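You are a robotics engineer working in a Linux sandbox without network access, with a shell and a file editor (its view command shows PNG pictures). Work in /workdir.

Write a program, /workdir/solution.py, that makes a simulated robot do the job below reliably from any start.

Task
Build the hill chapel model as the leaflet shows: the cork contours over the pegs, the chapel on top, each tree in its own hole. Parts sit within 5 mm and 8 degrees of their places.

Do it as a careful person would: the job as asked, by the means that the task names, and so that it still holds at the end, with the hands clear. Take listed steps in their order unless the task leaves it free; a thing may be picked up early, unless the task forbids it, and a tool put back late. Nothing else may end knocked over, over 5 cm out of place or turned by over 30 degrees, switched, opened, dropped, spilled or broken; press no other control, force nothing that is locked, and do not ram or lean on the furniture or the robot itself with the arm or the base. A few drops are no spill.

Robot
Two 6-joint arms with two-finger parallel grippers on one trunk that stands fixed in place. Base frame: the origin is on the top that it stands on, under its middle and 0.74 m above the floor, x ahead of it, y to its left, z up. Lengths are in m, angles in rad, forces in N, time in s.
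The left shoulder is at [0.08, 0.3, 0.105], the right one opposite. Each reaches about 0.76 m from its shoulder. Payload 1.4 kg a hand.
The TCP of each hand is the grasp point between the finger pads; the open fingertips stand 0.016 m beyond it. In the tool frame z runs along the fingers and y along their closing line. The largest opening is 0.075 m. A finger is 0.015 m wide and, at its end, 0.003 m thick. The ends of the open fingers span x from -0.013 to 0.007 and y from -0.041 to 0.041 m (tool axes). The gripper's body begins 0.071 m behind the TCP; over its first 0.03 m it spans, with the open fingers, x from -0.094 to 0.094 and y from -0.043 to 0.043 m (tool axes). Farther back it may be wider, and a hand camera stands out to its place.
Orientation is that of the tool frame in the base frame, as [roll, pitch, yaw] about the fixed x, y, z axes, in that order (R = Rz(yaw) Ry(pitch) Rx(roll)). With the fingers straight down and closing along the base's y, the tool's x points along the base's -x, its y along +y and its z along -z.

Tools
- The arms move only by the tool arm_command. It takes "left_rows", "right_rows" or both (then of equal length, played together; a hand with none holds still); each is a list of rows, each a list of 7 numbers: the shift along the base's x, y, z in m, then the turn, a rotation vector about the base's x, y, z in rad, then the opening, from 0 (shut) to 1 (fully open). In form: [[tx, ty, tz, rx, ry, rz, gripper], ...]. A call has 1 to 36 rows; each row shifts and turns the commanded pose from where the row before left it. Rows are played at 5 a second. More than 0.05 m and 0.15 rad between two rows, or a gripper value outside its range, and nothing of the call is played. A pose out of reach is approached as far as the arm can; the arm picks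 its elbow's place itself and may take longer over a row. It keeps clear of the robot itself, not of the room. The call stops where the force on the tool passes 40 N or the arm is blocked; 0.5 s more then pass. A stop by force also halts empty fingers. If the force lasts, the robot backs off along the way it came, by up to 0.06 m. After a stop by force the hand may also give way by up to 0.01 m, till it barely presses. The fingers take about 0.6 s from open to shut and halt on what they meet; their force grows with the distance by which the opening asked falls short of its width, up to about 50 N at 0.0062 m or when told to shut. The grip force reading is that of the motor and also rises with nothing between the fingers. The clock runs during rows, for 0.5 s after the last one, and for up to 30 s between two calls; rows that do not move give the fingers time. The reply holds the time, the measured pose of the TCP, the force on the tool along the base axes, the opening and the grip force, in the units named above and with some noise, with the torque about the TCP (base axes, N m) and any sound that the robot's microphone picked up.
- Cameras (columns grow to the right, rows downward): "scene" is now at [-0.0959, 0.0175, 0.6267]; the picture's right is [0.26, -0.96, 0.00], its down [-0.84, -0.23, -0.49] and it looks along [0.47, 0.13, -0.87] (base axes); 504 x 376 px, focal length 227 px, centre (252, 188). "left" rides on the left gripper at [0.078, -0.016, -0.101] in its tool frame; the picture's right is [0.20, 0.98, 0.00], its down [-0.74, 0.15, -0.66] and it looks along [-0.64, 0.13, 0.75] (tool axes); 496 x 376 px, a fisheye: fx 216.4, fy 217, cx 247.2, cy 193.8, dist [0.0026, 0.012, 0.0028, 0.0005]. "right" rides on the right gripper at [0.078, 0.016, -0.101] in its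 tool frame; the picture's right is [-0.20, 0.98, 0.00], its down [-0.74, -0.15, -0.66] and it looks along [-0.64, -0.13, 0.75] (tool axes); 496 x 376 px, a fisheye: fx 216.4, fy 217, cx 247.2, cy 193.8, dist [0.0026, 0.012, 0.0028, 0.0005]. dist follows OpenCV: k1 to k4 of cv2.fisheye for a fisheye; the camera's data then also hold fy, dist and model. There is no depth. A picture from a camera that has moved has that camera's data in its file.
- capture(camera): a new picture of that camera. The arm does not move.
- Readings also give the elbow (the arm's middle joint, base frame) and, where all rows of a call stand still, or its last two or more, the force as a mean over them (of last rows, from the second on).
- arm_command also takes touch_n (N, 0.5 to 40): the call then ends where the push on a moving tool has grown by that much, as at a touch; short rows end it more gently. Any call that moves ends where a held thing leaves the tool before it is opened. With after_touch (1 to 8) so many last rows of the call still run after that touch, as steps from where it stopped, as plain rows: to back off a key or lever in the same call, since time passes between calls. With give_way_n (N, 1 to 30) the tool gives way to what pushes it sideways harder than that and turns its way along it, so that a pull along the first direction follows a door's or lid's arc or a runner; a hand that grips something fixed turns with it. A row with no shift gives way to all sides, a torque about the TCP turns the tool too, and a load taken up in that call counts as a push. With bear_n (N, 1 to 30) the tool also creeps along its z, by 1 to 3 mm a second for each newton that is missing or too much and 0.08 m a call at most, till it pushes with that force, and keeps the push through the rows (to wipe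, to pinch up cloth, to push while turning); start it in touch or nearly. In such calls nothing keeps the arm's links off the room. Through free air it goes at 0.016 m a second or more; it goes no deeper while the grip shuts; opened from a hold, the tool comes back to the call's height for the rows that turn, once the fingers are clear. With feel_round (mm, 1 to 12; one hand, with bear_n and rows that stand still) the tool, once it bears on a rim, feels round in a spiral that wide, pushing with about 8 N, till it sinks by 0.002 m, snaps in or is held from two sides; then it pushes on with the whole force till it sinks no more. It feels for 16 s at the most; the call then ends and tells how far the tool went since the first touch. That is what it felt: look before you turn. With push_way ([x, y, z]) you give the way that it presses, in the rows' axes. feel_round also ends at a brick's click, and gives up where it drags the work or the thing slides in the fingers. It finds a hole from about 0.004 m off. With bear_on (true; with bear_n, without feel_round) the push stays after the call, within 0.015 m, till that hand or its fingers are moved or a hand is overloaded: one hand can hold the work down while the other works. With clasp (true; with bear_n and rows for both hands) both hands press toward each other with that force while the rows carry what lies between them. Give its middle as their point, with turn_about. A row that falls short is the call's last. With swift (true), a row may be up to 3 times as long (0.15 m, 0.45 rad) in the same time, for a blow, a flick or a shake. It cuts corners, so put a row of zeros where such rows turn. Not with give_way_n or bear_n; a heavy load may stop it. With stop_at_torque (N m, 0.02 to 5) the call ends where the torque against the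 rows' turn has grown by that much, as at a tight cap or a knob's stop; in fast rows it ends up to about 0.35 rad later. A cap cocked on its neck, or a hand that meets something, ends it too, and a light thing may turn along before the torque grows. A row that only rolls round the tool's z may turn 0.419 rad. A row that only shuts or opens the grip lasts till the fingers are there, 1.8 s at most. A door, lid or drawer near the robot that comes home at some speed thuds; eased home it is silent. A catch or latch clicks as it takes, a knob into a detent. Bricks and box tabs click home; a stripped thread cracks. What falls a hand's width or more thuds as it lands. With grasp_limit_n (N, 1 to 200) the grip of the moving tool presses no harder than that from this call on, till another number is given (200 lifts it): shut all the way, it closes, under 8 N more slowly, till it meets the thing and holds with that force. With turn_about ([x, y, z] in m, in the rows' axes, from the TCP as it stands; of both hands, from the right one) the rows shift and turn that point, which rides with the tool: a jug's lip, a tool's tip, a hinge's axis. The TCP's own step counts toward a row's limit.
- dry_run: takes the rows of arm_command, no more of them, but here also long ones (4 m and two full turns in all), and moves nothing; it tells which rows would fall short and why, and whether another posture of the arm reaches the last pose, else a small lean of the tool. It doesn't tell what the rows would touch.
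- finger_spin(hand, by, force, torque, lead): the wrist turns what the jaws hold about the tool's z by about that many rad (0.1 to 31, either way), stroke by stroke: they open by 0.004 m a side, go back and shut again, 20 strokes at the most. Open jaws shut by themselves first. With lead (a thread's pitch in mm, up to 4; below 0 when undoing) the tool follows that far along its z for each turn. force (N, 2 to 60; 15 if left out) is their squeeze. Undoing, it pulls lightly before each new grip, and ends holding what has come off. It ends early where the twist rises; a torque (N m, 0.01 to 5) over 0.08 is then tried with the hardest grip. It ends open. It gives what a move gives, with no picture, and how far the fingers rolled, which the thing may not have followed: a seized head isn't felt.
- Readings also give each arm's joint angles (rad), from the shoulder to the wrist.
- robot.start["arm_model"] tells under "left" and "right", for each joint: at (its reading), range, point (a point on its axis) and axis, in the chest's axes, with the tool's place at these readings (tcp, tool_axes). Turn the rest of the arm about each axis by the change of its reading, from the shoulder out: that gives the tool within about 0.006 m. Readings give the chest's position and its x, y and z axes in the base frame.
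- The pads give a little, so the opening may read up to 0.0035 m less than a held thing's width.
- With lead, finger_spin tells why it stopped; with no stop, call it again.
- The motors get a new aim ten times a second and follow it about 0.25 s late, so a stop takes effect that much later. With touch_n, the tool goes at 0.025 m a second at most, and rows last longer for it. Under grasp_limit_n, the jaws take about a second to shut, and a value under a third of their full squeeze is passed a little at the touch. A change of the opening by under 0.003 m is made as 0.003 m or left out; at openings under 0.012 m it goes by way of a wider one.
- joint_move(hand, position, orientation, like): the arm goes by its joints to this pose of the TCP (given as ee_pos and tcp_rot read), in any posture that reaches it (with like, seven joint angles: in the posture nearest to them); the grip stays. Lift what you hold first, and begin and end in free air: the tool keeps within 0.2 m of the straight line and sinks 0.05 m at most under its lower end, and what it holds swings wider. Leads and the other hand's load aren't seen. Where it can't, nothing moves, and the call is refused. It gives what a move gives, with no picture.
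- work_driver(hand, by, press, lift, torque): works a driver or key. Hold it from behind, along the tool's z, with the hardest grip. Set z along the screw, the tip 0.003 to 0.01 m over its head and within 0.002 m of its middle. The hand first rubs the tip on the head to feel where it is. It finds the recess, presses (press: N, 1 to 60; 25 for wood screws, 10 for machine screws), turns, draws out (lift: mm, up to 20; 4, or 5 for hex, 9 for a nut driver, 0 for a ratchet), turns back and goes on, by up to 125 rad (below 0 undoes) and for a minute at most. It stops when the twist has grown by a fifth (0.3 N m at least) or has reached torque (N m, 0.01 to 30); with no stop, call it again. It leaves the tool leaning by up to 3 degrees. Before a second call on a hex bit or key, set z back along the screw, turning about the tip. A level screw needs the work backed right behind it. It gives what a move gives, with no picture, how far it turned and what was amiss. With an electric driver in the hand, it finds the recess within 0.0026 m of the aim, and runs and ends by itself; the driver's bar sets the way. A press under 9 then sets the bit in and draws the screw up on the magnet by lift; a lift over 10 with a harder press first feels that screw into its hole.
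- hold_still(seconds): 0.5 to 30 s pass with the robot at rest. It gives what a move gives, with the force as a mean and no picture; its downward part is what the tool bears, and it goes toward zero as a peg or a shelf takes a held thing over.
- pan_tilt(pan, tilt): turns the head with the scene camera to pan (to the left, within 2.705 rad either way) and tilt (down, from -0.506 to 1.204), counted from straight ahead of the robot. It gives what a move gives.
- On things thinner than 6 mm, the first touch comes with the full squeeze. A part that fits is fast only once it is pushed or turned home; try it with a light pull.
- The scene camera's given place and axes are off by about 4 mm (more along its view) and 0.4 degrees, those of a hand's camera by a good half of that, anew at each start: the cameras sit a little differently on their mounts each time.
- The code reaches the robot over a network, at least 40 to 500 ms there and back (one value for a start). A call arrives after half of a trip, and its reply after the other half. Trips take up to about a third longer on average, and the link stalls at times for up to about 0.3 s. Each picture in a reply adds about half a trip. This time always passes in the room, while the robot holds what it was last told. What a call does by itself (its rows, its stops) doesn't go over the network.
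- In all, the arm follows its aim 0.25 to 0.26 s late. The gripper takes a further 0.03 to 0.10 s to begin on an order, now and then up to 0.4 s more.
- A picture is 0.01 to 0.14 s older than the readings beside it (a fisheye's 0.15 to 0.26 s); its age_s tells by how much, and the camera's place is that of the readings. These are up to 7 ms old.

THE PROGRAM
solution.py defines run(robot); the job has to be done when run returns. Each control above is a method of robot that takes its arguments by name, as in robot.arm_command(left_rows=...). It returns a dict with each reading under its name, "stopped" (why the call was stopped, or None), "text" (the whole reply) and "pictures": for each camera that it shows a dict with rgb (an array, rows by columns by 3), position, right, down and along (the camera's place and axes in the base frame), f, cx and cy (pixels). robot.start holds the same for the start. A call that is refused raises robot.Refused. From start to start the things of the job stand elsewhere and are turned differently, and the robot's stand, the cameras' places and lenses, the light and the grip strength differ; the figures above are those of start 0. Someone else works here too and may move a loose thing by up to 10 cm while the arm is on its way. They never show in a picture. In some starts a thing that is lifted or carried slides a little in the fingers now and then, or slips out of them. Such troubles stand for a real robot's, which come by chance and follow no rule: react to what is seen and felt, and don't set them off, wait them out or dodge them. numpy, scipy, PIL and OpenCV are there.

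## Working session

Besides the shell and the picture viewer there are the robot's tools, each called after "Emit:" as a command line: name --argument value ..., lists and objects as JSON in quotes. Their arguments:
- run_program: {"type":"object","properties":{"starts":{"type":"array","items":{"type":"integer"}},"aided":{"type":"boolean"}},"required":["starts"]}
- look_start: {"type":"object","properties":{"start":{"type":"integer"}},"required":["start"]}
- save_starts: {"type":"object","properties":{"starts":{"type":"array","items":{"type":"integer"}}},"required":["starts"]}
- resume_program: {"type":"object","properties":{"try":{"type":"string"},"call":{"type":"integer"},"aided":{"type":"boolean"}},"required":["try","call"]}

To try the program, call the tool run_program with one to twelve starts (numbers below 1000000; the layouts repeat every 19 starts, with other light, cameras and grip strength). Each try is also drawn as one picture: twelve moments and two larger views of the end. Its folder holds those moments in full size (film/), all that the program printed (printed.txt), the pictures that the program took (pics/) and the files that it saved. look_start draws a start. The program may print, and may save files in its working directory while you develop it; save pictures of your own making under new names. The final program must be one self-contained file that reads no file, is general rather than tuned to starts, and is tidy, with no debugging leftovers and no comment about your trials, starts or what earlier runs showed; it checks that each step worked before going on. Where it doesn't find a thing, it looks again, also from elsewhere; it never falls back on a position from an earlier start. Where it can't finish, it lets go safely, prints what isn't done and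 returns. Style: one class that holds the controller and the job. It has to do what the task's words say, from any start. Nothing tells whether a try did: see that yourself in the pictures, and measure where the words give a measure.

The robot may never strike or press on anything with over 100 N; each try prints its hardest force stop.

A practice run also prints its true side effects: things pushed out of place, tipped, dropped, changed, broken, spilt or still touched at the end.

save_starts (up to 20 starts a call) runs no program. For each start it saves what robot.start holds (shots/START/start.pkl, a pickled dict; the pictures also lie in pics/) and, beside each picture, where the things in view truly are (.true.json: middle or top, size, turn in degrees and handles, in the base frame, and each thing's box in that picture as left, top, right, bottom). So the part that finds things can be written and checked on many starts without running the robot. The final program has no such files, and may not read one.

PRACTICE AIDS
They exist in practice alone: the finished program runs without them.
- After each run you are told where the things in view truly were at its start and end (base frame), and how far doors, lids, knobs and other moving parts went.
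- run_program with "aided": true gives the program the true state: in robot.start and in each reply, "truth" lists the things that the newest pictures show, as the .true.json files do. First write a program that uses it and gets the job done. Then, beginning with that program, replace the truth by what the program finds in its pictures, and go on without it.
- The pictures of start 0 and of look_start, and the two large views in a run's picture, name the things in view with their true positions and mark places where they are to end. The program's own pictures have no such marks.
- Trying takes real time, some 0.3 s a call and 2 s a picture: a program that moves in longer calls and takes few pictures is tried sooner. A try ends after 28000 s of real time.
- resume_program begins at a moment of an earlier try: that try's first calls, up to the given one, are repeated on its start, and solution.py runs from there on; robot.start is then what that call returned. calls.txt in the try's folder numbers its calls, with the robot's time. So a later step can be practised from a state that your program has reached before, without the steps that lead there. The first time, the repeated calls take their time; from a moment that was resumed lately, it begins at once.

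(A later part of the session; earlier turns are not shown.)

```bash
cd /workdir/src; cat b_see.py c_parts.py
```

```text
# --------------------------------------------------------------------------------------- pictures

GAMMA, SHADING = 1.8, 0.35
CONTRAST = np.array([[0.2, 0.2, 0.2], [0.7, -0.7, 0], [0.4, 0.4, -0.8]])
PAINT = {name: 100 * np.exp(green + np.array([red - 0.11, 0, blue + 0.08])) for name, (red, blue, green) in COLOURS.items()}


def given_pose(data):
    axes = np.array([data["right"], data["down"], data["along"]]).T
    return pose(Rotation.from_matrix(axes).as_matrix(), data["position"])


def picture(data, table=None):
    """A picture with its lens. T is the camera's pose, blockers are the solids in front of it, and
    table marks the cells of the grid that lie on the table."""
    rgb = np.asarray(data["rgb"], np.float32)
    return Record(rgb=rgb, light=cv2.GaussianBlur((rgb / 255) ** GAMMA, (0, 0), 0.5), T=given_pose(data),
                  focal=np.array([data["f"], data.get("fy", data["f"])]), centre=np.array([data["cx"], data["cy"]]),
                  fisheye=np.array(data["dist"]) if data.get("model") == "fisheye" else None,
                  blockers=[], table=table)


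def bulge(pic, angle):
    return np.polyval(np.r_[pic.fisheye[::-1], 1], angle ** 2)


def project(pic, points):
    P = (points - pic.T[:3, 3]) @ pic.T[:3, :3]
    if pic.fisheye is None:
        return P[..., :2] / np.maximum(P[..., 2:], 1e-3) * pic.focal + pic.centre
    radius = np.hypot(P[..., 0], P[..., 1]) + 1e-12
    angle = np.arctan2(radius, P[..., 2])
    return P[..., :2] * (angle * bulge(pic, angle) / radius)[..., None] * pic.focal + pic.centre


def rays(pic, pixels):
    flat = (pixels - pic.centre) / pic.focal
    radius = norm(flat, axis=-1, keepdims=True) + 1e-12
    angle = np.arctan(radius) if pic.fisheye is None else radius
    for _ in range(0 if pic.fisheye is None else 5):
        angle = radius / bulge(pic, angle)
    return np.concatenate([flat * np.sin(angle) / radius, np.cos(angle)], -1) @ pic.T[:3, :3].T


def ground(eye, directions):
    """Where rays meet the table's plane."""
    return eye + directions * (eye[2] / np.maximum(-directions[..., 2:], 1e-3))


def in_frame(pic, pixels):
    inside = ((pixels > 3) & (pixels < np.array(pic.rgb.shape[1::-1]) - 4)).all(-1)
    return inside if pic.fisheye is None else inside & (norm(pixels - pic.centre, axis=-1) < 236)


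def lookup(image, pixels, how=cv2.INTER_CUBIC):
    return cv2.remap(image, pixels.astype(np.float32), None, how, borderMode=cv2.BORDER_REPLICATE)


def crossing(piece, origin, directions):
    """Where rays enter and leave a convex piece, and through which planes."""
    slopes = directions @ piece.planes[:, :3].T
    slopes[abs(slopes) < 1e-9] = 1e-9
    hits = -(piece.planes[:, :3] @ origin + piece.planes[:, 3]) / slopes
    enter, leave = np.where(slopes < 0, hits, -np.inf), np.where(slopes > 0, hits, np.inf)
    return enter.max(1), leave.min(1), enter.argmax(1), leave.argmin(1)


def cast(solids, eye, directions):
    """Depth and colour of the first solid that each ray meets (infinite and the table's for none)."""
    depth, colour = np.full(len(directions), np.inf), np.tile(PAINT["table"], (len(directions), 1))
    for solid in solids:
        axes = solid.T[:3, :3]
        origin, local = (eye - solid.T[:3, 3]) @ axes, directions @ axes
        for piece in solid.shape.pieces:
            toward = piece.middle - origin
            ahead = local @ toward
            near = np.flatnonzero((toward @ toward - ahead ** 2 < piece.radius ** 2) & (ahead > -piece.radius))
            if not len(near):
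                continue
            enter, leave, face, _ = crossing(piece, origin, local[near])
            shade = 0.62 + 0.38 * np.maximum(piece.planes[face, :3] @ axes[2], 0)
            for hole in piece.holes:
                hit = np.flatnonzero(enter < leave)
                into, out_of = crossing(hole, origin, local[near[hit]])[:2]
                through = (into <= enter[hit] + 1e-5) & (enter[hit] < out_of)
                enter[hit[through]], shade[hit[through]] = out_of[through], 0.4
            first = (enter < leave) & (enter > 0.012) & (enter < depth[near])
            depth[near[first]] = enter[first]
            colour[near[first]] = PAINT[piece.colour] * shade[first, None]
    return depth, colour


def predict(pic, solids, directions):
    """Like cast, for a picture's rays, with the floor beyond the table's edge."""
    depth, colours = cast(solids, pic.T[:3, 3], directions)
    if pic.table is not None:
        colours[np.isinf(depth) & ~pic.table[cells_at(ground(pic.T[:3, 3], directions))]] = PAINT["floor"]
    return depth, colours


def outline_segments(piece, eye):
    """The edges of a piece; of a round one, its silhouette as seen from eye."""
    if not piece.smooth:
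        return piece.starts, piece.ends
    corners, ahead = piece.rings.reshape(-1, 3), piece.middle - eye
    flat = (corners - eye) / ((corners - eye) @ ahead)[:, None] @ np.linalg.svd(ahead[None])[2][1:].T
    rim = corners[cv2.convexHull(flat.astype(np.float32), returnPoints=False).ravel()]
    return rim, np.roll(rim, -1, 0)


def expected_edges(pic, targets, blockers):
    """Points on the edges that the targets should show, with the change of colour across each."""
    eye, solids, starts, ends, owners = pic.T[:3, 3], targets + blockers, [], [], []
    for number, solid in enumerate(targets):
        local_eye = apply(inverse(solid.T), eye[None])[0]
        for part in [part for piece in solid.shape.pieces for part in (piece, *piece.holes)]:
            a, b = outline_segments(part, local_eye)
            starts.append(apply(solid.T, a))
            ends.append(apply(solid.T, b))
            owners += [number] * len(a)
    starts, ends = np.vstack(starts), np.vstack(ends)
    lengths = norm(project(pic, starts) - project(pic, ends), axis=1)
    points, segment = along(starts, ends, np.clip(lengths // 3 + (lengths > 1), 0, 60).astype(int))
    pixels, ranges = project(pic, points), norm(points - eye, axis=1)
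    keep = np.flatnonzero(in_frame(pic, pixels))
    keep = keep[cast(solids, eye, (points - eye)[keep] / ranges[keep, None])[0] > ranges[keep] - 0.0012]
    points, segment, pixels, ranges = points[keep], segment[keep], pixels[keep], ranges[keep]
    motion = np.stack([project(pic, points + 1e-6 * axis) - pixels for axis in (X, Y, Z)], -1) * 1e6
    across = (motion @ (ends - starts)[segment, :, None])[:, ::-1, 0] * (-1, 1)
    across /= norm(across, axis=1, keepdims=True) + 1e-12
    beside = pixels + np.array([-2, -0.6, 0.6, 2])[:, None, None] * across
    colours = predict(pic, solids, rays(pic, beside.reshape(-1, 2)))[1].reshape(4, -1, 3) @ CONTRAST.T
    before, step, after = np.diff(colours, axis=0)
    strength, owner = norm(step, axis=1), np.array(owners, int)[segment]
    clean = (strength > 7) & (norm(before, axis=1) + norm(after, axis=1) < 0.6 * strength)
    slope = (across[:, None] @ motion)[:, 0]
    slack = np.array([solid.shape.slack for solid in targets])[owner]
    edges = dict(pixel=pixels, across=across, step=step, strength=strength, owner=owner, shading=SHADING * colours[..., 0].max(0),
                 twist=np.c_[slope, np.cross(points, slope)], noise=np.hypot(0.35, slack * pic.focal[0] / ranges))
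    return Record(**{key: values[clean] for key, values in edges.items()})


def seen_edges(pic, edges, reach):
    """How many pixels across from each expected edge point a like edge lies, and how clear it is."""
    if not len(reach):
        return np.zeros(0), np.zeros(0)
    offsets, row = np.arange(-reach.max() - 1.5, reach.max() + 1.6, 0.5), np.arange(len(reach))
    lines = edges.pixel[:, None] + offsets[:, None] * edges.across[:, None]
    sideways = edges.across[:, None, ::-1] * (1, -1)
    light = np.maximum(sum(lookup(pic.light, lines + k * sideways) for k in (-1, 0, 1)) / 3, 1e-4)
    profile = 255 * light ** (1 / GAMMA) @ CONTRAST.T
    steps, offsets = profile[:, 4:] - profile[:, :-4], offsets[2:-2]
    step, strength, shading = edges.step[:, None], edges.strength[:, None], edges.shading[:, None, None]
    shaded = step + np.clip(steps - step, -shading, shading) * X
    likeness = np.maximum((steps * step).sum(2) / strength, (steps * shaded).sum(2) / np.maximum(norm(shaded, axis=2), 0.5 * strength))
    quality = np.maximum(likeness, 0) ** 2 / (norm(steps, axis=2) + 1e-6)
    away = offsets[1:-1] / reach[:, None]
    peaks = (likeness[:, 1:-1] >= likeness[:, :-2]) & (likeness[:, 1:-1] > likeness[:, 2:]) & (abs(away) <= 1)
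    votes = peaks * np.minimum(quality[:, 1:-1], 0.8 * strength) * np.exp(-0.5 * away ** 2)
    best = votes.argmax(1) + 1
    quality = quality[row, best] * (votes.max(1) > 0)
    # Blur is symmetric in linear light, so the edge's place is refined there.
    steps = light[:, 4:] - light[:, :-4]
    rise = (steps @ (steps[row, best] / light[row, best + 2])[:, :, None])[..., 0]
    for _ in range(2):
        uphill = 1 * (rise[row, best + 1] > rise[row, best]) - (rise[row, best - 1] > rise[row, best])
        best = np.clip(best + uphill, 1, len(offsets) - 2)
    a, b, c = rise[row, best - 1], rise[row, best], rise[row, best + 1]
    found = offsets[best] + np.clip(0.25 * (a - c) / np.minimum(a - 2 * b + c, -1e-9), -0.5, 0.5)
    return found, np.minimum(quality / 12, 1) * (quality > np.maximum(2.5, 0.15 * edges.strength))


def robust_step(rows, errors, clarity, noise, reach, prior, start):
    """A Kalman step that ignores outliers; rows and errors were taken at the offset start.

    Gives the pull (prior @ pull is the new offset), the information and the errors that remain."""
    errors, step = errors + rows @ start, start
    for share in np.geomspace(0.5, 0.12, 6):
        outlier = (errors - rows @ step) / np.maximum(1.5 * noise, share * reach)
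        weights = clarity / ((1 + outlier ** 2) * np.maximum(noise, reach / 6)) ** 2
        information = rows.T @ (rows * weights[:, None])
        pull = np.linalg.solve(np.eye(len(prior)) + information @ prior, rows.T @ (weights * errors))
        step = prior @ pull
    return pull, information, errors - rows @ step


def agreement(edges, errors, clarity, count):
    """For each of count owners, how many of its edge points were found and how many were expected."""
    weight = np.minimum(edges.strength / 20, 1)
    found = (clarity > 0) & (abs(errors) < np.minimum(2 * edges.noise, 3))
    return np.bincount(edges.owner, weight * found, count), np.bincount(edges.owner, weight, count)


def fit_alone(body, T, sigmas, pics):
    """Fit one shape to pictures with known cameras: its pose and its edge points found and expected."""
    start, prior = T, np.diag(np.square(sigmas))
    for span in (2.0, 1.2, 0.7, 0.35, 0):
        parts = []
        for pic in pics:
            edges = expected_edges(pic, [Record(shape=body, T=T)], pic.blockers)
            rows = edges.twist @ lever(np.eye(3), T[:3, 3])
            reach = np.clip(span * norm(rows * sigmas, axis=1), 2, 24)
            edges.noise += 0.2
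            parts.append((rows, *seen_edges(pic, edges, reach), edges.noise, reach, edges.strength, edges.owner))
        rows, errors, clarity, noise, reach, strength, owner = map(np.concatenate, zip(*parts))
        pull, _, errors = robust_step(rows, errors, clarity, noise, reach, prior, between(start, T))
        T = nudged(start, prior @ pull)
    found, expected = agreement(Record(strength=strength, noise=noise, owner=owner), errors, clarity, 1)
    return T, found[0], expected[0]


# ---------------------------------------------------------------------------------- finding things

CELL = 0.004
GRID = np.stack(np.meshgrid(np.arange(0, 1.0, CELL), np.arange(-0.7, 0.9, CELL), indexing="ij"), -1)


def tones_of(rgb):
    red, green, blue = np.moveaxis(np.log(rgb + 2), -1, 0)
    return np.stack([red - green, blue - green, green], -1)


def prepare_search(pic, known):
    """Note the depths and colours that the known solids give, and how the picture's colours differ from the table's."""
    pixels = np.stack(np.meshgrid(*map(np.arange, pic.rgb.shape[1::-1])), -1)[::2, ::2]
    directions, tones = rays(pic, pixels), tones_of(cv2.GaussianBlur(pic.rgb, (0, 0), 0.7))
    depth, colours = predict(pic, known, directions.reshape(-1, 3))
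    depth, colours = depth.reshape(pixels.shape[:2]), colours.reshape(directions.shape)
    near = np.isinf(depth) & in_frame(pic, pixels) & (norm(ground(pic.T[:3, 3], directions) - (0.35, 0.1, 0), axis=-1) < 0.5)
    bare = tones[::2, ::2][near if near.sum() > 200 else in_frame(pic, pixels)]
    blueness = bare[:, 1] - bare[:, 0]
    pic.tones = tones[::2, ::2] - np.median(bare[blueness >= np.percentile(blueness, 60)], 0)
    pic.backdrop = tones_of(colours) - tones_of(PAINT["table"])
    pic.depth = cv2.erode(np.float32(np.minimum(depth, 9)), np.ones((3, 3)))


def colour_maps(pics, colour, points):
    """How far the pictures show a colour at a 2D array of points, and how far what lies behind them."""
    def odds(tones, mean):
        return np.exp(-0.5 * (((tones - mean) / (abs(mean) * (0.2, 0.2, 0) + (0.045, 0.045, 0.4))) ** 2).sum(-1))

    total, weights = 0, 1e-6
    for pic in pics:
        both = np.dstack([odds(pic.tones, np.subtract(COLOURS[colour], (0, 0, 0.15))), odds(pic.tones, pic.backdrop)])
        pixels, ranges = project(pic, points), norm(points - pic.T[:3, 3], axis=-1)
        weight = (in_frame(pic, pixels) & (ranges < lookup(pic.depth, pixels / 2, cv2.INTER_NEAREST) + 0.003)) / ranges ** 2
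        shares = lookup(both / (both.sum(2, keepdims=True) + 0.03), pixels / 2, cv2.INTER_LINEAR)
        total, weights = total + weight * np.moveaxis(shares, -1, 0), weights + weight
    return np.float32(total / weights)


def level(grid, z):
    return np.dstack([grid, np.broadcast_to(z, grid.shape[:2])])


def hull_of(cells):
    """The mask of the grid's cells inside the hull of a list of cells."""
    return cv2.fillConvexPoly(np.zeros(GRID.shape[:2], np.uint8), cv2.convexHull(np.int32(cells[:, ::-1])), 1) > 0


def grown(mask, margin):
    """A mask of the grid's cells widened by a margin, or narrowed by one below zero."""
    kernel = np.ones((2 * round(abs(margin) / CELL) + 1,) * 2)
    return (cv2.dilate if margin > 0 else cv2.erode)(np.uint8(mask), kernel) > 0


def table_cells(pics):
    """The cells of the grid that lie on the table, and those of them that are seen to be bare."""
    bare = grown(colour_maps(pics, "floor", level(GRID, 0))[1] > 0.6, -0.008)
    _, patches, sizes, _ = cv2.connectedComponentsWithStats(np.uint8(bare))
    bare &= sizes[patches, cv2.CC_STAT_AREA] > 0.03 * bare.sum()
    return grown(hull_of(np.argwhere(bare)) if bare.any() else ~bare, 0.008), grown(bare, 0.008)


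def cells_at(points):
    """The index of the grid's cells under points."""
    cells = np.clip(np.round((points[..., :2] - GRID[0, 0]) / CELL).astype(int), 0, np.array(GRID.shape[:2]) - 1)
    return cells[..., 0], cells[..., 1]


def by_colour(body):
    """A shape's pieces in groups of one colour, without the small ones."""
    return {colour: Record(pieces=[piece for piece in body.pieces if piece.colour == colour])
            for colour in sorted({piece.colour for piece in body.pieces} - {"wood", "bark", "glass"})}


def upright_poses(body, turns, pics, allowed, count):
    """The upright poses on allowed cells of the table whose level sections match the colours best."""
    crop = tuple(slice(max(cells.min() - int(body.radius / CELL), 0), cells.max() + int(body.radius / CELL))
                 for cells in np.nonzero(allowed))
    grid, allowed = GRID[crop], allowed[crop]
    height, size = body.corners[:, 2].max(), int((norm(body.corners[:, :2], axis=1).max() + 0.016) / CELL)
    cells = np.stack(np.meshgrid(*[np.arange(-size, size + 1) * CELL] * 2, indexing="ij"), -1)
    shares = (0.9,) if height < 0.015 else (0.02, 0.08) if height > 0.2 else (0.15, 0.28, 0.45, 0.6)
    sections = []
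    for z in height * np.array(shares):
        for colour, part in by_colour(body).items():
            outside = distance(part, level(cells, z))
            inside, ring = outside < 0.0005, (outside > 0.002) & (outside < 0.012)
            if inside.sum() > 6:
                kernel = (inside / inside.sum() - ring / ring.sum()).astype(np.float32)
                sections.append((np.subtract(*colour_maps(pics, colour, level(grid, z))), kernel))
    peaks = []
    for yaw in turns:
        warp = cv2.getRotationMatrix2D((size, size), np.degrees(yaw), 1)
        score = sum(cv2.filter2D(colours, -1, cv2.warpAffine(kernel, warp, kernel.shape), borderType=cv2.BORDER_CONSTANT)
                    for colours, kernel in sections) / len(sections)
        for cell in np.argwhere(allowed & (score > 0.2) & (score == cv2.dilate(score, np.ones((9, 9))))):
            peaks.append((score[tuple(cell)], *grid[tuple(cell)], yaw))
    chosen = []
    for _, x, y, yaw in sorted(peaks, reverse=True):
        rivals = [other for u, v, other in chosen if np.hypot(x - u, y - v) < 0.6 * body.radius]
        if len(chosen) < count and len(rivals) < 3 and all(np.cos(yaw - other) < 0.93 for other in rivals):
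            chosen.append((x, y, yaw))
    return [shift(x, y) @ spin(Z, yaw) for x, y, yaw in chosen]


def relief_of(solids):
    """The height of the solids over each cell of the grid."""
    eye = np.array([0.4, 0.1, 20])
    directions = (level(GRID, 0.03) - eye).reshape(-1, 3)
    directions /= norm(directions, axis=1)[:, None]
    return np.maximum(eye[2] + directions[:, 2] * cast(solids, eye, directions)[0], 0).reshape(GRID.shape[:2])


def dropped(poses, middle, points, relief):
    """The poses lowered onto a relief and tilted so that the middle comes to lie as low as points allow."""
    slopes = np.array(list(product(np.float32(np.linspace(-0.8, 0.8, 17)), repeat=2)))
    points, middles = apply(poses, points), apply(poses, middle[None])
    lifts, levers = np.float32(relief[cells_at(points)] - points[..., 2]), np.float32(points - middles)[..., :2]
    lifts = np.array([(lifts - levers @ slope).max(1) for slope in slopes])
    best = (lifts + 0.002 * norm(slopes, axis=1)[:, None]).argmin(0)
    tilts = Rotation.from_rotvec(np.c_[np.arctan(slopes[best, ::-1]) * (1, -1), 0 * best]).as_matrix()
    return pose(tilts, middles[:, 0] + lifts[best, np.arange(len(best)), None] * Z) @ pose(position=-middles[:, 0]) @ poses


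def fallen_poses(body, rests, pics, relief, allowed, count):
    """The poses, resting on a relief over allowed cells, whose insides match the colours best."""
    random, parts = np.random.default_rng(0), by_colour(body)
    cloud = random.uniform(body.corners.min(0), body.corners.max(0), (500, 3))
    cloud = cloud[distance(body, cloud) < 0][:100]
    stain = sum(np.subtract(*colour_maps(pics, colour, level(GRID, relief + 0.008))).clip(0) for colour in parts)
    stain = cv2.GaussianBlur(stain, (0, 0), 0.3 * body.radius / CELL) * allowed
    peaks = cheapest(np.where((stain > 0.3 * stain.max()) & (stain == cv2.dilate(stain, np.ones((15, 15)))), -stain, np.inf), 3)
    if not len(peaks):
        return []
    places = GRID.reshape(-1, 2)[random.choice(peaks, 6000)] + random.normal(0, 0.3 * body.radius, (6000, 2))
    turns, rests = random.uniform(0, 2 * np.pi, 6000), rests[random.integers(len(rests), size=6000)]
    for spread in (0.2, 0.12, 0.06):
        poses = dropped(shift(*places.T) @ spin(Z, turns) @ rests, body.middle, np.vstack([body.dots[::2], cloud]), relief)
        scores = sum(np.subtract(*colour_maps(pics, colour, apply(poses, cloud[distance(part, cloud) < 0]))).sum(1)
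                     for colour, part in parts.items())
        marks, chosen = apply(poses, cloud[:8]), []
        for _ in range(count):
            chosen.append(scores.argmax())
            scores[norm(marks - marks[chosen[-1]], axis=2).mean(1) < 0.2 * body.radius] = -np.inf
        parents = np.repeat(chosen, 100)
        jitter = random.normal(0, spread, (len(parents), 3)) * (0.5 * body.radius, 0.5 * body.radius, 1)
        places, turns, rests = places[parents] + jitter[:, :2], turns[parents] + jitter[:, 2], rests[parents]
    return list(poses[chosen])


# ------------------------------------------------------------------------------------------ parts

FOLDS = {"nave": 2, "tower": 4, "spire": 4, "spruce": 24, "birch": 24}
TREES = ("spruce", "birch")
TILTS = np.radians(np.arange(-30, 61, 5))
ALL_TILTS = np.r_[TILTS, np.radians((-90, -75, -60, -50, 65, 70, 80, 90, 105))]
TOPPLED = {"nave": [(X, 90), (X, 133), (Y, 90)], "tower": [(X, 90)], "spire": [(X, 109)],
           "spruce": [(Y, 100), (Y, -100)], "birch": [(Y, 90), (Y, -90)]}


def stages():
    """The leaflet's steps. Each lists seats: the kind of part, its pose on the baseboard, and the
    height above that pose at which it first meets its peg or hole."""
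    def seat(kind, x, y, z, mouth):
        return Record(name=f"{kind} at ({x:.3f}, {y:.3f})", kind=kind, T=shift(x, y, z), mouth=mouth, part=None)

    levels = {name: BOARD_TOP + LAYER * number for number, name in enumerate(OUTLINES)}
    summit = levels["smallest"] + LAYER
    return [*[[seat(name, 0, 0, z, PEG_TOP - z)] for name, z in levels.items()],
            [seat(kind, x, 0, summit, PEG_TOP - summit) for kind, x in (("nave", WIDE_PEG), ("tower", SQUARE_PEG))],
            [seat("spire", SQUARE_PEG, 0, summit + 0.058, 0.008)],
            [seat(kind, x, y, levels[name], LAYER) for name, holes in TREE_HOLES.items() for kind, x, y in holes]]


def likenesses(kind):
    """The turns that leave a part looking the same."""
    return spin(Z, np.linspace(0, 2 * np.pi, FOLDS.get(kind, 1), endpoint=False))


def rests_of(kind):
    """The ways a part can rest with its middle over the origin, the upright one first."""
    turns = np.array([np.eye(4)] + [spin(axis, np.radians(angle)) for axis, angle in TOPPLED.get(kind, [])])
    middles = apply(turns, SHAPES[kind].middle[None])[:, 0]
    return shift(*-middles[:, :2].T, -apply(turns, SHAPES[kind].corners)[..., 2].min(1)) @ turns


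def misfit(kind, T, goal):
    """The step from a goal to a part's pose T, but for turns that don't show."""
    step = min((between(goal @ turn, T) for turn in likenesses(kind)), key=lambda step: norm(step[3:]))
    return step * np.r_[np.ones(5), kind not in TREES]


def pinches(centre, heading, width, play, cost=0.0, pad=None, tilts=ALL_TILTS, roll=0.0):
    """Tool poses, from two sides and at all tilts, that pinch across heading at centre. pad is the
    tool's point that gets there; without it the fingertips go as low as the part's underside allows."""
    found = []
    for turn, tilt in product((heading, heading + np.pi), tilts):
        leaning = spin(Y, -tilt) @ FINGERS_DOWN @ spin(Z, roll)
        if pad is None:
            fingers = apply(leaning, np.vstack([finger.dots for finger in FINGERS.values()]))
            tips = fingers[fingers[:, 2] < fingers[:, 2].min() + 0.008]
            tool = shift(*-(tips.min(0) + tips.max(0))[:2] / 2, 0.002 - tips[:, 2].min()) @ leaning
        else:
            tool = leaning @ shift(*-np.array(pad))
        found.append((shift(*centre) @ spin(Z, turn) @ tool, width, min(play, (FULL_OPENING - width) / 2),
                      cost + 1.5 * (tilt - 0.25) ** 2))
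    return found


def grasp_table(grasps):
    return Record(**dict(zip(("T", "width", "play", "cost"), map(np.array, zip(*grasps)))))


def grasps_of(kind):
    """The ways to hold a part. A contour is pinched between its window and its rim."""
    if kind in OUTLINES:
        piece = SHAPES[kind].pieces[0]
        rim = along(piece.starts, piece.ends, np.full(len(piece.starts), 8))[0]
        places = [(1, 1, 0), (1, -1, 0), (0, -1, 0)] if kind in WINDOWED else [(1, 1, 0), (1, 1, 0.02), (1, 1, 0.036)]
        found = []
        for axis, sign, aside in places:
            strip = rim[abs(rim[:, 1 - axis] - aside) < 0.008, axis] * sign
            inner = WINDOW[axis] / 2 if kind in WINDOWED else strip.min()
            centre, width = np.eye(3)[axis] * sign * (strip.max() + inner) / 2 + aside * X, strip.max() - inner
            cost = 0.5 * (width > 0.062) + 0.2 * (axis == 0) + 20 * aside
            found += pinches(centre, (1 - axis) * np.pi / 2, width, 0.008, cost, tilts=TILTS)
    elif kind == "nave":
        found = [way for heading, width, cost in ((0, 0.033, 0), (np.pi / 2, 0.0636, 1))
                 for way in pinches((0, 0, 0.017), heading, width, 0.01, cost, (-0.003, 0, 0.006))]
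    elif kind == "tower":
        found = [way for heading in (0, np.pi / 2) for z, cost in ((0.044, 0), (0.052, 0.3))
                 for way in pinches((0, 0, z), heading, 0.028, 0.01, cost, (-0.002, 0, 0.008))]
    elif kind == "spire":
        found = [way for heading in (0, np.pi / 2) for way in pinches((0, 0, 0), heading, 0.028, 0.01)]
    else:
        z, width = (0.032, 0.02) if kind == "spruce" else (0.035, 0.022)
        found = pinches((0, 0, z), 0, width, 0.008, pad=(-0.002, 0, 0.0085))[:len(ALL_TILTS)]
    return grasp_table(found)


def pick_out(grasps, which):
    return Record(**{key: values[which] for key, values in vars(grasps).items()})


def rise(mouth):
    """How far a part is lifted to be clear of its place."""
    return max(mouth, 0.006) + 0.006


def backed_off(tool, lift, retreat):
    """A tool pose lifted, then drawn back halfway between straight up and along the fingers."""
    back = Z - tool[..., :3, 2]
    return pose(position=np.multiply.outer(lift, Z) + retreat * back / norm(back, axis=-1, keepdims=True)) @ tool


def towed(body, T):
    """Steps of a fingertip in a contour's window, by heading and length, and the poses that they drag it to."""
    ways, pace = spin(Z, np.radians(np.arange(0, 360, 15)))[:, :3, 0], 0.007
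    local = ways @ T[:3, :3]
    contacts, poses = local / abs(local[:, :2] * 2 / WINDOW).max(1)[:, None], [np.repeat(T[None], len(ways), 0)]
    for _ in range(27):
        pivots = apply(poses[-1], contacts[:, None])[:, 0]
        levers = (pivots - apply(poses[-1], body.middle[None])[:, 0]) * (1, 1, 0)
        turns = pace * np.cross(levers, ways)[:, 2] / (0.3 * body.radius ** 2 + (levers ** 2).sum(1))
        poses.append(pose(position=pivots + pace * ways) @ spin(Z, turns) @ pose(position=-pivots) @ poses[-1])
    # The fingertip crosses the window for one pace before it pulls.
    return ways[:, None] * pace * np.arange(4, 29, 3)[:, None], np.stack(poses[3::3], 1)


GRASPS = {kind: grasps_of(kind) for kind in [*OUTLINES, *FOLDS]}
HOOKS = grasp_table([way for heading, roll in product(np.radians(range(0, 180, 15)), np.radians(range(-90, 91, 45)))
                     for way in pinches((0, 0, 0.002), heading, 0, 0, tilts=np.radians((10, 25, 35, 43, 49, 54)), roll=roll)])
PRESSES = grasp_table(pinches((0, 0, LAYER), 0, 0.044, 0, tilts=TILTS))
FLAT = np.array([1, 1, 0, 0, 0, 1])
DRIFT = np.array([0.001, 0.001, 0.001, 0.0015, 0.0015, 0.0015])
STIFFNESS = np.array([80, 80, 80, 25, 10, 10])
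JOLT = np.array([0.004, 0.004, 0.004, 0.06, 0.06, 0.06])
RETREAT, RELEASE = 0.055, 1.0
SCATTER = 0.002
SLIDE = np.array([0.0008, 0.0003, 0.0008, 0.008, 0.03, 0.012])
SNUG = np.array([0.0003, 0.0003, 0.00005, 0.0005, 0.0005, 0.008])
BOUNDS = np.array([0.003, 0.003, 0.0025, 0.06, 0.06, 0.07])
```

```bash
cd /workdir/src; cat d_class.py e_move.py
```

```text
class ChapelBuilder:
    """Sees, plans and moves the two arms to build the model."""

    def __init__(self, robot):
        self.robot, self.state, self.spread = robot, np.zeros(0), np.zeros((0, 0))
        self.arms = [self.new_arm(name) for name in SIDES]
        head = self.new_node("head", None, np.eye(4), [0] * 6)
        self.scene = self.new_node("scene", head, np.eye(4), [0.004] * 3 + [0.007] * 3 + [0.3] * 3)
        self.things = {}
        for name in ["baseboard", "leaflet", *OUTLINES, "rack", *RACK_ROW, "tower", "spire", "nave"]:
            kind = name.split()[0]
            self.things[name] = self.new_node(name, None, None, [0] * 6, kind=kind, shape=SHAPES[kind], sure=False, missed=0, sought=0)
        self.board, self.rack, self.stages = self.things["baseboard"], self.things["rack"], stages()
        self.table = self.bare = self.latest = None
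        self.read(robot.start)

    # ------------------------------------------------------------------------------- the estimate

    def new_node(self, name, parent, T, sigmas, **fields):
        """A frame that rides on a parent (None: the table), with its errors in the filter's state."""
        block = slice(len(self.state), len(self.state) + len(sigmas))
        self.state, self.spread = np.pad(self.state, (0, len(sigmas))), np.pad(self.spread, (0, len(sigmas)))
        self.spread[block, block] = np.diag(np.square(sigmas))
        return Record(name=name, parent=parent, T=T, block=block, **fields)

    def new_arm(self, name):
        """Each joint's reading errs by an offset, by sag under load, by play and by a drifting rest."""
        start = self.robot.start
        foot = self.new_node("foot", None, shift(0.06, 0.3 * SIDES[name]), [0.007] * 3 + [0.015] * 3)
        tool = pose(Rotation.from_euler("xyz", start[name + "_tcp_rot"]).as_matrix(), start[name + "_ee_pos"])
        q = joint_angles(inverse(foot.T) @ tool)
        arm = self.new_node(name, foot, None, np.r_[[0.04] * 6, 0, 0.002, 0.003, 0.01, 0.01, 0.01, [0.002] * 6, DRIFT],
                            side=SIDES[name], q=q, command=q, parked=np.array([q[0], -0.3, 1.12, 1.5, 0, 0]), held=None,
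                            grip=FULL_OPENING, play=np.zeros(6), bias=np.zeros(6), friction=np.ones(6), fumbles=[])
        arm.camera = self.new_node(name, arm, inverse(tool) @ given_pose(start["pictures"][name]),
                                   [0.002] * 3 + [0.006] * 3 + [0.5, 0.5, 0.3])
        return arm

    def read(self, reply):
        for arm in self.arms:
            tool = pose(Rotation.from_euler("xyz", reply[arm.name + "_tcp_rot"]).as_matrix(), reply[arm.name + "_ee_pos"])
            self.note_motion(arm, tool)
            arm.opening = reply[arm.name + "_opening"]

    def note_motion(self, arm, tool):
        """Take a new reading of the tool's pose; the drifting part of the error fades as the arm moves."""
        q = joint_angles(inverse(arm.parent.T) @ tool)
        drift = slice(arm.block.stop - 6, arm.block.stop)
        fade = np.exp(-abs(q - arm.q).sum() / 0.4)
        self.state[drift] *= fade
        self.spread[drift] *= fade
        self.spread[:, drift] *= fade
        self.spread[drift, drift] += np.diag((1 - fade ** 2) * DRIFT ** 2)
        arm.play, arm.q = np.clip(arm.play + (q - arm.q) / 0.004, -1, 1), q
        arm.causes = np.array([np.ones(6), gravity_torques(q), arm.play, np.ones(6)])

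    def joint_errors(self, arm, state):
        return (state[arm.block].reshape(4, 6) * arm.causes).sum(0)

    def placement(self, node, state):
        """A node's pose, and the twist that it gets from a change of the state."""
        if node is None:
            return np.eye(4), np.zeros((6, len(state)))
        base, twists = self.placement(node.parent, state)
        if node in self.arms:
            frames = base @ links(node.q + self.joint_errors(node, state))
            twists[:, node.block] = (joint_twists(frames)[:, None] * node.causes).reshape(6, -1)
            return frames[-1], twists
        T = base @ nudged(node.T, state[node.block])
        twists[:, node.block][:, :6] = lever(base[:3, :3], T[:3, 3])
        return T, twists

    def where(self, node):
        return self.placement(node, self.state)[0]

    def put_node(self, node, parent, T, sigmas):
        """Start afresh with a node at pose T on a parent; it is fixed along the axes without doubt."""
        node.parent, node.T, node.sure, node.freedom = parent, T, True, np.greater(sigmas, 0)
        self.state[node.block] = self.spread[node.block] = self.spread[:, node.block] = 0
        self.loosen(node, sigmas)

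    def loosened(self, spread, node, sigmas):
        """The spread with more doubt about an arm's joints or a thing's pose; a held one turns about the pads."""
        spread, last, causes = spread.copy(), slice(node.block.stop - 6, node.block.stop), np.diag(sigmas)
        if node.parent in self.arms:
            causes = lever(np.eye(3), 0.008 * Z - node.T[:3, 3]) @ causes
        spread[last, last] += causes @ causes.T
        return spread

    def loosen(self, node, sigmas):
        self.spread = self.loosened(self.spread, node, sigmas)

    def relative(self, node, parent):
        return inverse(self.where(parent)) @ self.where(node)

    def arm_solids(self, arm, q, opening):
        """Fingers, hand and links for joint readings q."""
        frames = np.moveaxis(self.where(arm.parent) @ links(q + self.joint_errors(arm, self.state)), -3, 0)
        parts = [(FINGERS[side], frames[-1] @ shift(y=side * opening / 2)) for side in FINGERS]
        parts += [(HANDS[arm.side], frames[-1]), *zip(LINK_SHAPES[::-1], frames[3::-1])]
        return [Record(shape=body, T=T) for body, T in parts]

    def robot_solids(self, without=None, parked=False):
        solids = [solid for arm in self.arms if arm is not without
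                  for solid in self.arm_solids(arm, arm.parked if parked else arm.q, arm.opening)]
        return solids + [Record(shape=STAND, T=np.eye(4))]

    def solids(self, things):
        return [Record(shape=thing.shape, T=self.where(thing)) for thing in things]

    def is_mounted(self, thing):
        return any(seat.part is thing for stage in self.stages for seat in stage)

    def sure_things(self):
        return [thing for thing in self.things.values() if thing.sure and getattr(thing.parent, "sure", True)]

    # ------------------------------------------------------------------------------------- seeing

    def fit(self, data, camera, things, spread):
        """The state and spread that a picture leads to, and how well each thing then agrees with it."""
        pic, state, arm = picture(data, self.table), self.state, camera.parent
        focal, centre = pic.focal, pic.centre
        carried = [(thing, thing.shape, np.eye(4)) for thing in things]
        blockers = self.robot_solids(without=arm)
        if arm in self.arms:
            carried += [(arm, FINGERS[side], shift(y=side * arm.opening / 2)) for side in FINGERS]
            carried += [(arm, HANDS[arm.side], np.eye(4))]
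            blockers += self.arm_solids(arm, arm.q, arm.opening)[-2:]
        edged = [item for item in carried if item[1].slack and not (item[0] is arm and arm.held)]
        hiding = [item for item in carried if not item[1].slack or (item[0] is arm and arm.held)]
        for turn in range(9):
            pic.T, camera_twists = self.placement(camera, state)
            lens = state[camera.block][6:]
            pic.centre, pic.focal = centre + lens[:2], focal + lens[2]
            placed = [self.placement(node, state) for node, _, _ in edged]
            targets = [Record(shape=body, T=T @ offset) for (_, body, offset), (T, _) in zip(edged, placed)]
            pic.blockers = blockers + [Record(shape=body, T=self.placement(node, state)[0] @ offset)
                                       for node, body, offset in hiding]
            edges = expected_edges(pic, targets, pic.blockers)
            rows = np.zeros((len(edges.owner), len(state)))
            for number, (_, twists) in enumerate(placed):
                rows[edges.owner == number] = edges.twist[edges.owner == number] @ (twists - camera_twists)
            rows[:, camera.block][:, 6:] = np.c_[edges.across, (edges.across * (edges.pixel - centre) / focal).sum(1)]
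            used = np.flatnonzero(rows.any(0) & (spread.diagonal() > 0))
            rows, prior = rows[:, used], spread[np.ix_(used, used)]
            doubt = np.sqrt(((rows @ prior) * rows).sum(1) + edges.noise ** 2)
            reach = np.maximum(np.minimum(3 * doubt, 30) * 0.65 ** turn, np.maximum(2, 2.5 * edges.noise))
            errors, clarity = seen_edges(pic, edges, reach)
            weights = clarity / (1 + np.bincount(edges.owner)[edges.owner] / 60)
            pull, information, errors = robust_step(rows, errors, weights, edges.noise, reach, prior, (state - self.state)[used])
            state = self.state + spread[:, used] @ pull
            if turn and (reach <= np.maximum(2, 2.5 * edges.noise)).all():
                break
        spread = spread - spread[:, used] @ np.linalg.solve(np.eye(len(used)) + information @ prior, information) @ spread[used]
        found, expected = agreement(edges, errors, clarity, len(edged))
        names = [thing.name for thing in things]
        pic.T, pic.blockers, pic.edges, pic.errors = self.placement(camera, state)[0], pic.blockers + targets[len(things):], edges, errors * np.where(clarity > 0, 1, np.nan)
        pic.found, pic.expected = dict(zip(names, found)), dict(zip(names, expected))
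        pic.share = {name: (pic.found[name] + 1) / (pic.expected[name] + 1) for name in names}
        return Record(pic=pic, state=state, spread=(spread + spread.T) / 2)

    def absorb(self, data, camera, wanted=None):
        """Correct the estimate by a picture. Things that it shows a little off are followed; those
        that it doesn't show where they should be are no longer sure."""
        if camera is self.scene:
            camera.parent.T = given_pose(data)
        else:
            self.note_motion(camera.parent, given_pose(data) @ inverse(camera.T))
        things, spread = self.sure_things(), self.spread
        best = self.fit(data, camera, things, spread)
        loose = [thing for thing in things if best.pic.expected[thing.name] > 15
                 and (thing.parent is not self.board or (thing is wanted and thing.kind not in OUTLINES))]
        doubtful = [thing for thing in loose if best.pic.share[thing.name] < 0.5]
        for _ in range(2 if doubtful else 0):
            wider = self.spread
            for thing in doubtful:
                wider = self.loosened(wider, thing, JOLT * thing.freedom)
            trial = self.fit(data, camera, things, wider)
            better = [thing for thing in doubtful if trial.pic.share[thing.name] > max(0.55, best.pic.share[thing.name] + 0.2)]
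            if len(better) == len(doubtful):
                best, spread = trial, wider
            if len(better) in (0, len(doubtful)):
                break
            doubtful = better
        for thing in loose:
            shortfall = 0.35 * best.pic.expected[thing.name] - best.pic.found[thing.name]
            thing.missed = max(thing.missed + shortfall, 0) if best.pic.share[thing.name] < 0.5 else 0
        lost = [thing for thing in loose if thing.missed > (8 if thing is wanted else 25)]
        for thing in lost:
            thing.sure, thing.missed = thing.parent in lost, 0
        if lost:
            best = self.fit(data, camera, self.sure_things(), spread)
        self.state, self.spread, self.latest = best.state, best.spread, best.pic
        return best.pic

    def look(self, camera, wanted=None):
        return self.absorb(self.robot.capture(camera=camera.name)["pictures"][camera.name], camera, wanted)

    def guesses(self, thing, body, pics, others):
        """Where a lost thing may be: each guess has a parent, a pose, its doubt and a bonus for being likely."""
        sigmas = np.array([0.003 + 0.07 * body.radius] * 3 + [0.12] * 3)
        if thing.parent in self.arms:
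            pads = self.where(thing.parent) @ shift(z=0.008)
            return [(thing.parent, pads @ shift(x, 0, z) @ spin(Y, turn) @ inverse(pads) @ self.where(thing), JOLT, 0)
                    for x, z, turn in product((-0.008, 0, 0.008), (-0.004, 0.006), (-0.5, -0.25, 0, 0.25, 0.5))]
        turns = np.arange(0, 2 * np.pi / FOLDS.get(thing.kind, 1) - 0.01, np.pi / 18)
        allowed = grown(self.table, min(body.radius, 0.08))
        found = [(None, T, sigmas * FLAT, 0) for T in upright_poses(body, turns, pics, allowed, 8)]
        if thing.T is None:
            return found
        last = self.where(thing)
        found.append((thing.parent, last, JOLT * thing.freedom, 0.1))
        if thing.kind in GRASPS:
            near = allowed & (norm(GRID - last[:2, 3], axis=2) < 0.3)
            found += [(None, T, sigmas, -0.1) for T in fallen_poses(body, rests_of(thing.kind), pics, relief_of(others), near, 12)]
        return [(parent, T, doubt, bonus - 0.1 * (norm(T[:2, 3] - last[:2, 3]) > 0.15)) for parent, T, doubt, bonus in found]

    def search(self, thing, pics):
        """Look for a thing, with what rides on it, in pictures; true if it is found."""
        riders = [moved(piece, rider.T) for rider in self.things.values() if rider.parent is thing and rider.sure
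                  for piece in rider.shape.pieces]
        body = shape(*thing.shape.pieces, *riders, slack=0.0005) if riders else thing.shape
        others = self.solids(self.sure_things())
        pics = [Record(**{**vars(pic), "blockers": pic.blockers + others}) for pic in pics]
        for pic in pics:
            prepare_search(pic, pic.blockers)

        def tried(parent, T, sigmas, bonus):
            T, found, expected = fit_alone(body, T, sigmas, pics)
            free = parent or all(gap(body, T[None], other.shape, other.T, 0) > -0.0045 for other in others)
            return Record(parent=parent, T=T, sigmas=sigmas, bonus=bonus, score=found / (expected + 8) + bonus if free else 0)

        fits = sorted((tried(*guess) for guess in self.guesses(thing, body, pics, others)), key=lambda fit: -fit.score)
        half_turn = shift(*body.middle) @ spin(Z, np.pi) @ shift(*-body.middle)
        fits += [tried(None, T, fit.sigmas, fit.bonus) for fit in fits[:3] if not fit.parent for T in (fit.T, fit.T @ half_turn)]
        best = max(fits, key=lambda fit: fit.score, default=None)
        if best and best.score > 0.45:
            if self.board.T is not None and not best.parent:
                best.T = max(best.T @ likenesses(thing.kind), key=lambda turned: turned[:3, 0] @ self.where(self.board)[:3, 0])
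            self.put_node(thing, best.parent, inverse(self.where(best.parent)) @ best.T, 0.6 * best.sigmas)
        return thing.sure

    # ------------------------------------------------------------------------------------- moving

    def readings_for(self, arm, T):
        """The joint readings at which the tool is truly at T."""
        return joint_angles(inverse(self.where(arm.parent)) @ T) - self.joint_errors(arm, self.state)

    def tool_at(self, arm, q):
        return self.where(arm.parent) @ links(q + self.joint_errors(arm, self.state))[..., -1, :, :]

    def drive(self, arm, waypoints, pace=0.012, grip=None, free=True):
        """Go through joint readings, aiming ahead of each joint by its friction, which is learnt
        in free air. True unless the move was stopped."""
        commands, before, senses = [arm.command], arm.q, np.zeros(6)
        for q in waypoints:
            moving = abs(q - before) > 0.0005
            lead = arm.bias + np.sign(q - before) * moving * arm.friction * friction_lags(q)
            commands += [before + lead] * int(abs(q - before).max() > 0.1) + [q + lead]
            senses, before = np.where(moving, np.sign(q - before), senses), q
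        aims = [arm.command]
        for a, b in zip(commands, commands[1:]):
            fine = links(np.linspace(a, b, 9))[:, -1]
            steps = np.array([between(A, B) for A, B in zip(fine, fine[1:])])
            count = 8 * max(norm(steps[:, :3], axis=1).max() / pace, norm(steps[:, 3:], axis=1).max() / 0.13)
            aims += list(np.linspace(a, b, int(count) + 2)[1:])
        aims = np.array(aims + aims[-1:])
        poses = links(aims)[:, -1]
        arm.grip = arm.grip if grip is None else float(np.clip(grip, 0, FULL_OPENING))
        rows = [[*between(A, B).tolist(), arm.grip / FULL_OPENING] for A, B in zip(poses, poses[1:])]
        for first in range(0, len(rows), 36):
            reply = self.robot.arm_command(**{arm.name + "_rows": rows[first:first + 36]})
            self.read(reply)
            if "measured" in (reply["stopped"] or ""):
                arm.command = arm.q
                return False
            if "out of reach" in reply["text"]:
                arm.command = arm.q + commands[-1] - before
                return False
            if reply["stopped"]:
                # Other stops leave the aim on the path, as far along as the tool got.
                path = np.linspace(aims[:-1], aims[1:], 20).reshape(-1, 6)
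                apart = (links(path)[:, -1] - links(arm.q)[-1]) * (0.1, 0.1, 0.1, 1)
                arm.command = path[norm(apart, axis=(1, 2)).argmin()]
                return False
        arm.command, lags = commands[-1], friction_lags(arm.q)
        surprise = free * abs(senses) * np.clip(arm.command - arm.q - arm.bias - senses * arm.friction * lags, -0.008, 0.008)
        arm.bias += 0.35 * surprise
        arm.friction = np.clip(arm.friction + 0.1 * senses * surprise / lags, 0.6, 1.6)
        return True

    def glide(self, arm, poses, pace=0.016, **options):
        """Move the tool in straight lines through true poses."""
        path = [self.where(arm)]
        for T in poses:
            start, step = path[-1], between(path[-1], T)
            path += [nudged(start, share * step) for share in np.linspace(0, 1, int(norm(step[:3]) / 0.015) + 2)[1:]]
        return self.drive(arm, np.clip(self.readings_for(arm, np.array(path[1:])), LOWEST, HIGHEST), pace, **options)

    def settle(self, arm, T, point, weights, tolerance, tries=3, **options):
        """Bring the tool to pose T, as judged at a point in its frame. Each joint that moves stops a
        little at random, so only those move that gain more than that. Gives the error that remains."""
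        for attempt in range(tries + 1):
            frames = self.where(arm.parent) @ links(arm.q + self.joint_errors(arm, self.state))
            here = frames[-1] @ shift(*point)
            error = weights * between(here, T @ shift(*point))
            effects = weights[:, None] * (lever(np.eye(3), -here[:3, 3]) @ joint_twists(frames))
            effects = effects * np.array(list(product((0, 1), repeat=6)))[:, None]
            steps = np.linalg.solve(effects.swapaxes(1, 2) @ effects + 2e-5 * np.eye(6), (error @ effects)[..., None])
            risks = ((effects @ steps)[..., 0] - error) ** 2 + ((SCATTER * effects) ** 2).sum(2)
            step = steps[risks.sum(1).argmin(), :, 0]
            if norm(error) < tolerance or attempt == tries or not step.any():
                break
            if not self.drive(arm, [np.clip(arm.q + step, LOWEST, HIGHEST)], **options):
                return np.inf
        return norm(error)

    def shove(self, arm, T, point, force):
        """Aim the tool at pose T and bear straight down at a point in its frame, then ease off."""
        frames = links(arm.q)
        rise = (lever(np.eye(3), -apply(frames[-1], point[None])[0]) @ joint_twists(frames))[2]
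        aim = np.clip(self.readings_for(arm, T) - force * rise / STIFFNESS, LOWEST, HIGHEST)
        if self.drive(arm, [aim], 0.008, free=False):
            self.drive(arm, [arm.q], 0.04, free=False)

    def clearance(self, arm, q, opening, solids, load=None, enough=0.02):
        """How far the arm at readings q stays from things, the table and the robot; bulky parts count
        as nearer. load: a shape and its pose in the tool's frame."""
        moving = self.arm_solids(arm, q, opening)
        spares = [0, 0, 0.004, 0.008, 0.008, 0.008]
        pairs = list(zip(moving, spares))
        if load:
            pairs.append((Record(shape=load[0], T=moving[2].T @ load[1]), 0))
        fixed = solids + self.robot_solids(without=arm, parked=True)
        gaps = np.full(len(q), enough)
        for number, (solid, spare) in enumerate(pairs):
            gaps = np.minimum(gaps, apply(solid.T, solid.shape.corners)[..., 2].min(-1) - spare)
            for other in fixed + (moving[-2:] if number not in (3, 4, 5) else []):
                spare_too = spare + (0.008 if other.shape.slack is None else 2 * other.shape.slack)
                gaps = np.minimum(gaps, gap(solid.shape, solid.T, other.shape, other.T, enough + spare_too) - spare_too)
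        return gaps

    def obstacles(self, *but):
        return self.solids(thing for thing in self.things.values()
                           if thing.T is not None and thing.parent not in self.arms and thing not in but)

    def load_of(self, arm):
        return arm.held and (arm.held.shape, self.relative(arm.held, arm))

    def raised(self, arm, q, height, tuck):
        """Readings that lift the tool to a height, drawn in by tuck or as far as the arm's length asks."""
        T = links(q)[-1]
        inward = min(tuck, max(0, norm(T[:2, 3]) - 0.22)) + np.linspace(0, 0.3, 31)
        options = joint_angles(shift(-inward * np.cos(q[0]), -inward * np.sin(q[0]), max(0, height - T[2, 3])) @ T)
        return np.clip(options[np.argmax(options[:, 2] > 0.6)], LOWEST, HIGHEST)

    def route(self, arm, goal, opening):
        """Waypoints to the readings goal that pass well over everything, or None."""
        things, load = self.obstacles(), self.load_of(arm)
        top = max([PEG_TOP] + [apply(solid.T, solid.shape.corners)[:, 2].max() for solid in things if solid.shape.radius < 0.2])
        best = (0.0, None)
        for extra, tuck in product((0.06, 0.12, 0.2), (0, 0.07, 0.15)):
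            path = [arm.q, *[self.raised(arm, q, top + extra, tuck) for q in (arm.q, goal)], goal]
            if abs(goal - arm.q).max() < 0.35 and (extra, tuck) == (0.06, 0):
                path = [arm.q, goal]
            q = np.vstack([np.linspace(a, b, int(abs(b - a).max() / 0.04) + 2) for a, b in zip(path, path[1:])])
            gaps = self.clearance(arm, q, opening, things, load)
            tools = links(q)[:, -1, :3, 3]
            wanted = np.min([gaps[end] - 0.002 + 0.15 * norm(tools - tools[end], axis=1) for end in (0, -1)], 0)
            margin = (gaps - np.minimum(wanted, 0.018)).min()
            if margin >= 0:
                return path[1:]
            if gaps.min() > best[0]:
                best = (gaps.min(), path[1:])
        return best[1]

    def travel(self, arm, goal, grip=None):
        """Go to the readings goal through free air, with the other arm parked; true on arrival."""
        if goal is not arm.parked and not all(self.park(other) for other in self.arms if other is not arm):
            return False
        path = self.route(arm, goal, max(arm.opening, grip or 0))
        return path is not None and self.drive(arm, path, 0.04, grip)

    def is_parked(self, arm):
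        return abs(arm.q - arm.parked).max() < 0.08

    def park(self, arm):
        return self.is_parked(arm) or self.travel(arm, arm.parked)

    def view(self, arm, target, turn=0.0):
        """Take a picture of a place from well above, with the hand turned so far from facing it."""
        facing = np.arctan2(*(target - self.where(arm.parent)[:3, 3])[1::-1])
        tilt, heading, away = np.array(list(product(np.radians(range(0, 61, 10)), np.radians(range(-90, 91, 15)), (0.17, 0.22, 0.28, 0.35)))).T
        tools = shift(*target) @ spin(Z, facing + heading) @ spin(Y, -tilt) @ FINGERS_DOWN @ shift(z=-away)
        q = self.readings_for(arm, tools)
        costs = abs(heading - turn) + 2 * abs(tilt - 0.4) + 6 * away
        order = [i for i in np.argsort(costs) if leeway(q[i]) > 0.05 and tools[i, 2, 3] > 0.16][:60]
        clear = self.clearance(arm, q[order], FULL_OPENING, self.obstacles(), self.load_of(arm), 0.04) > 0.035 if order else []
        for i in np.array(order, int)[clear][:3]:
            if self.travel(arm, q[i], None if arm.held else FULL_OPENING):
                return self.look(arm.camera)
        return None
```

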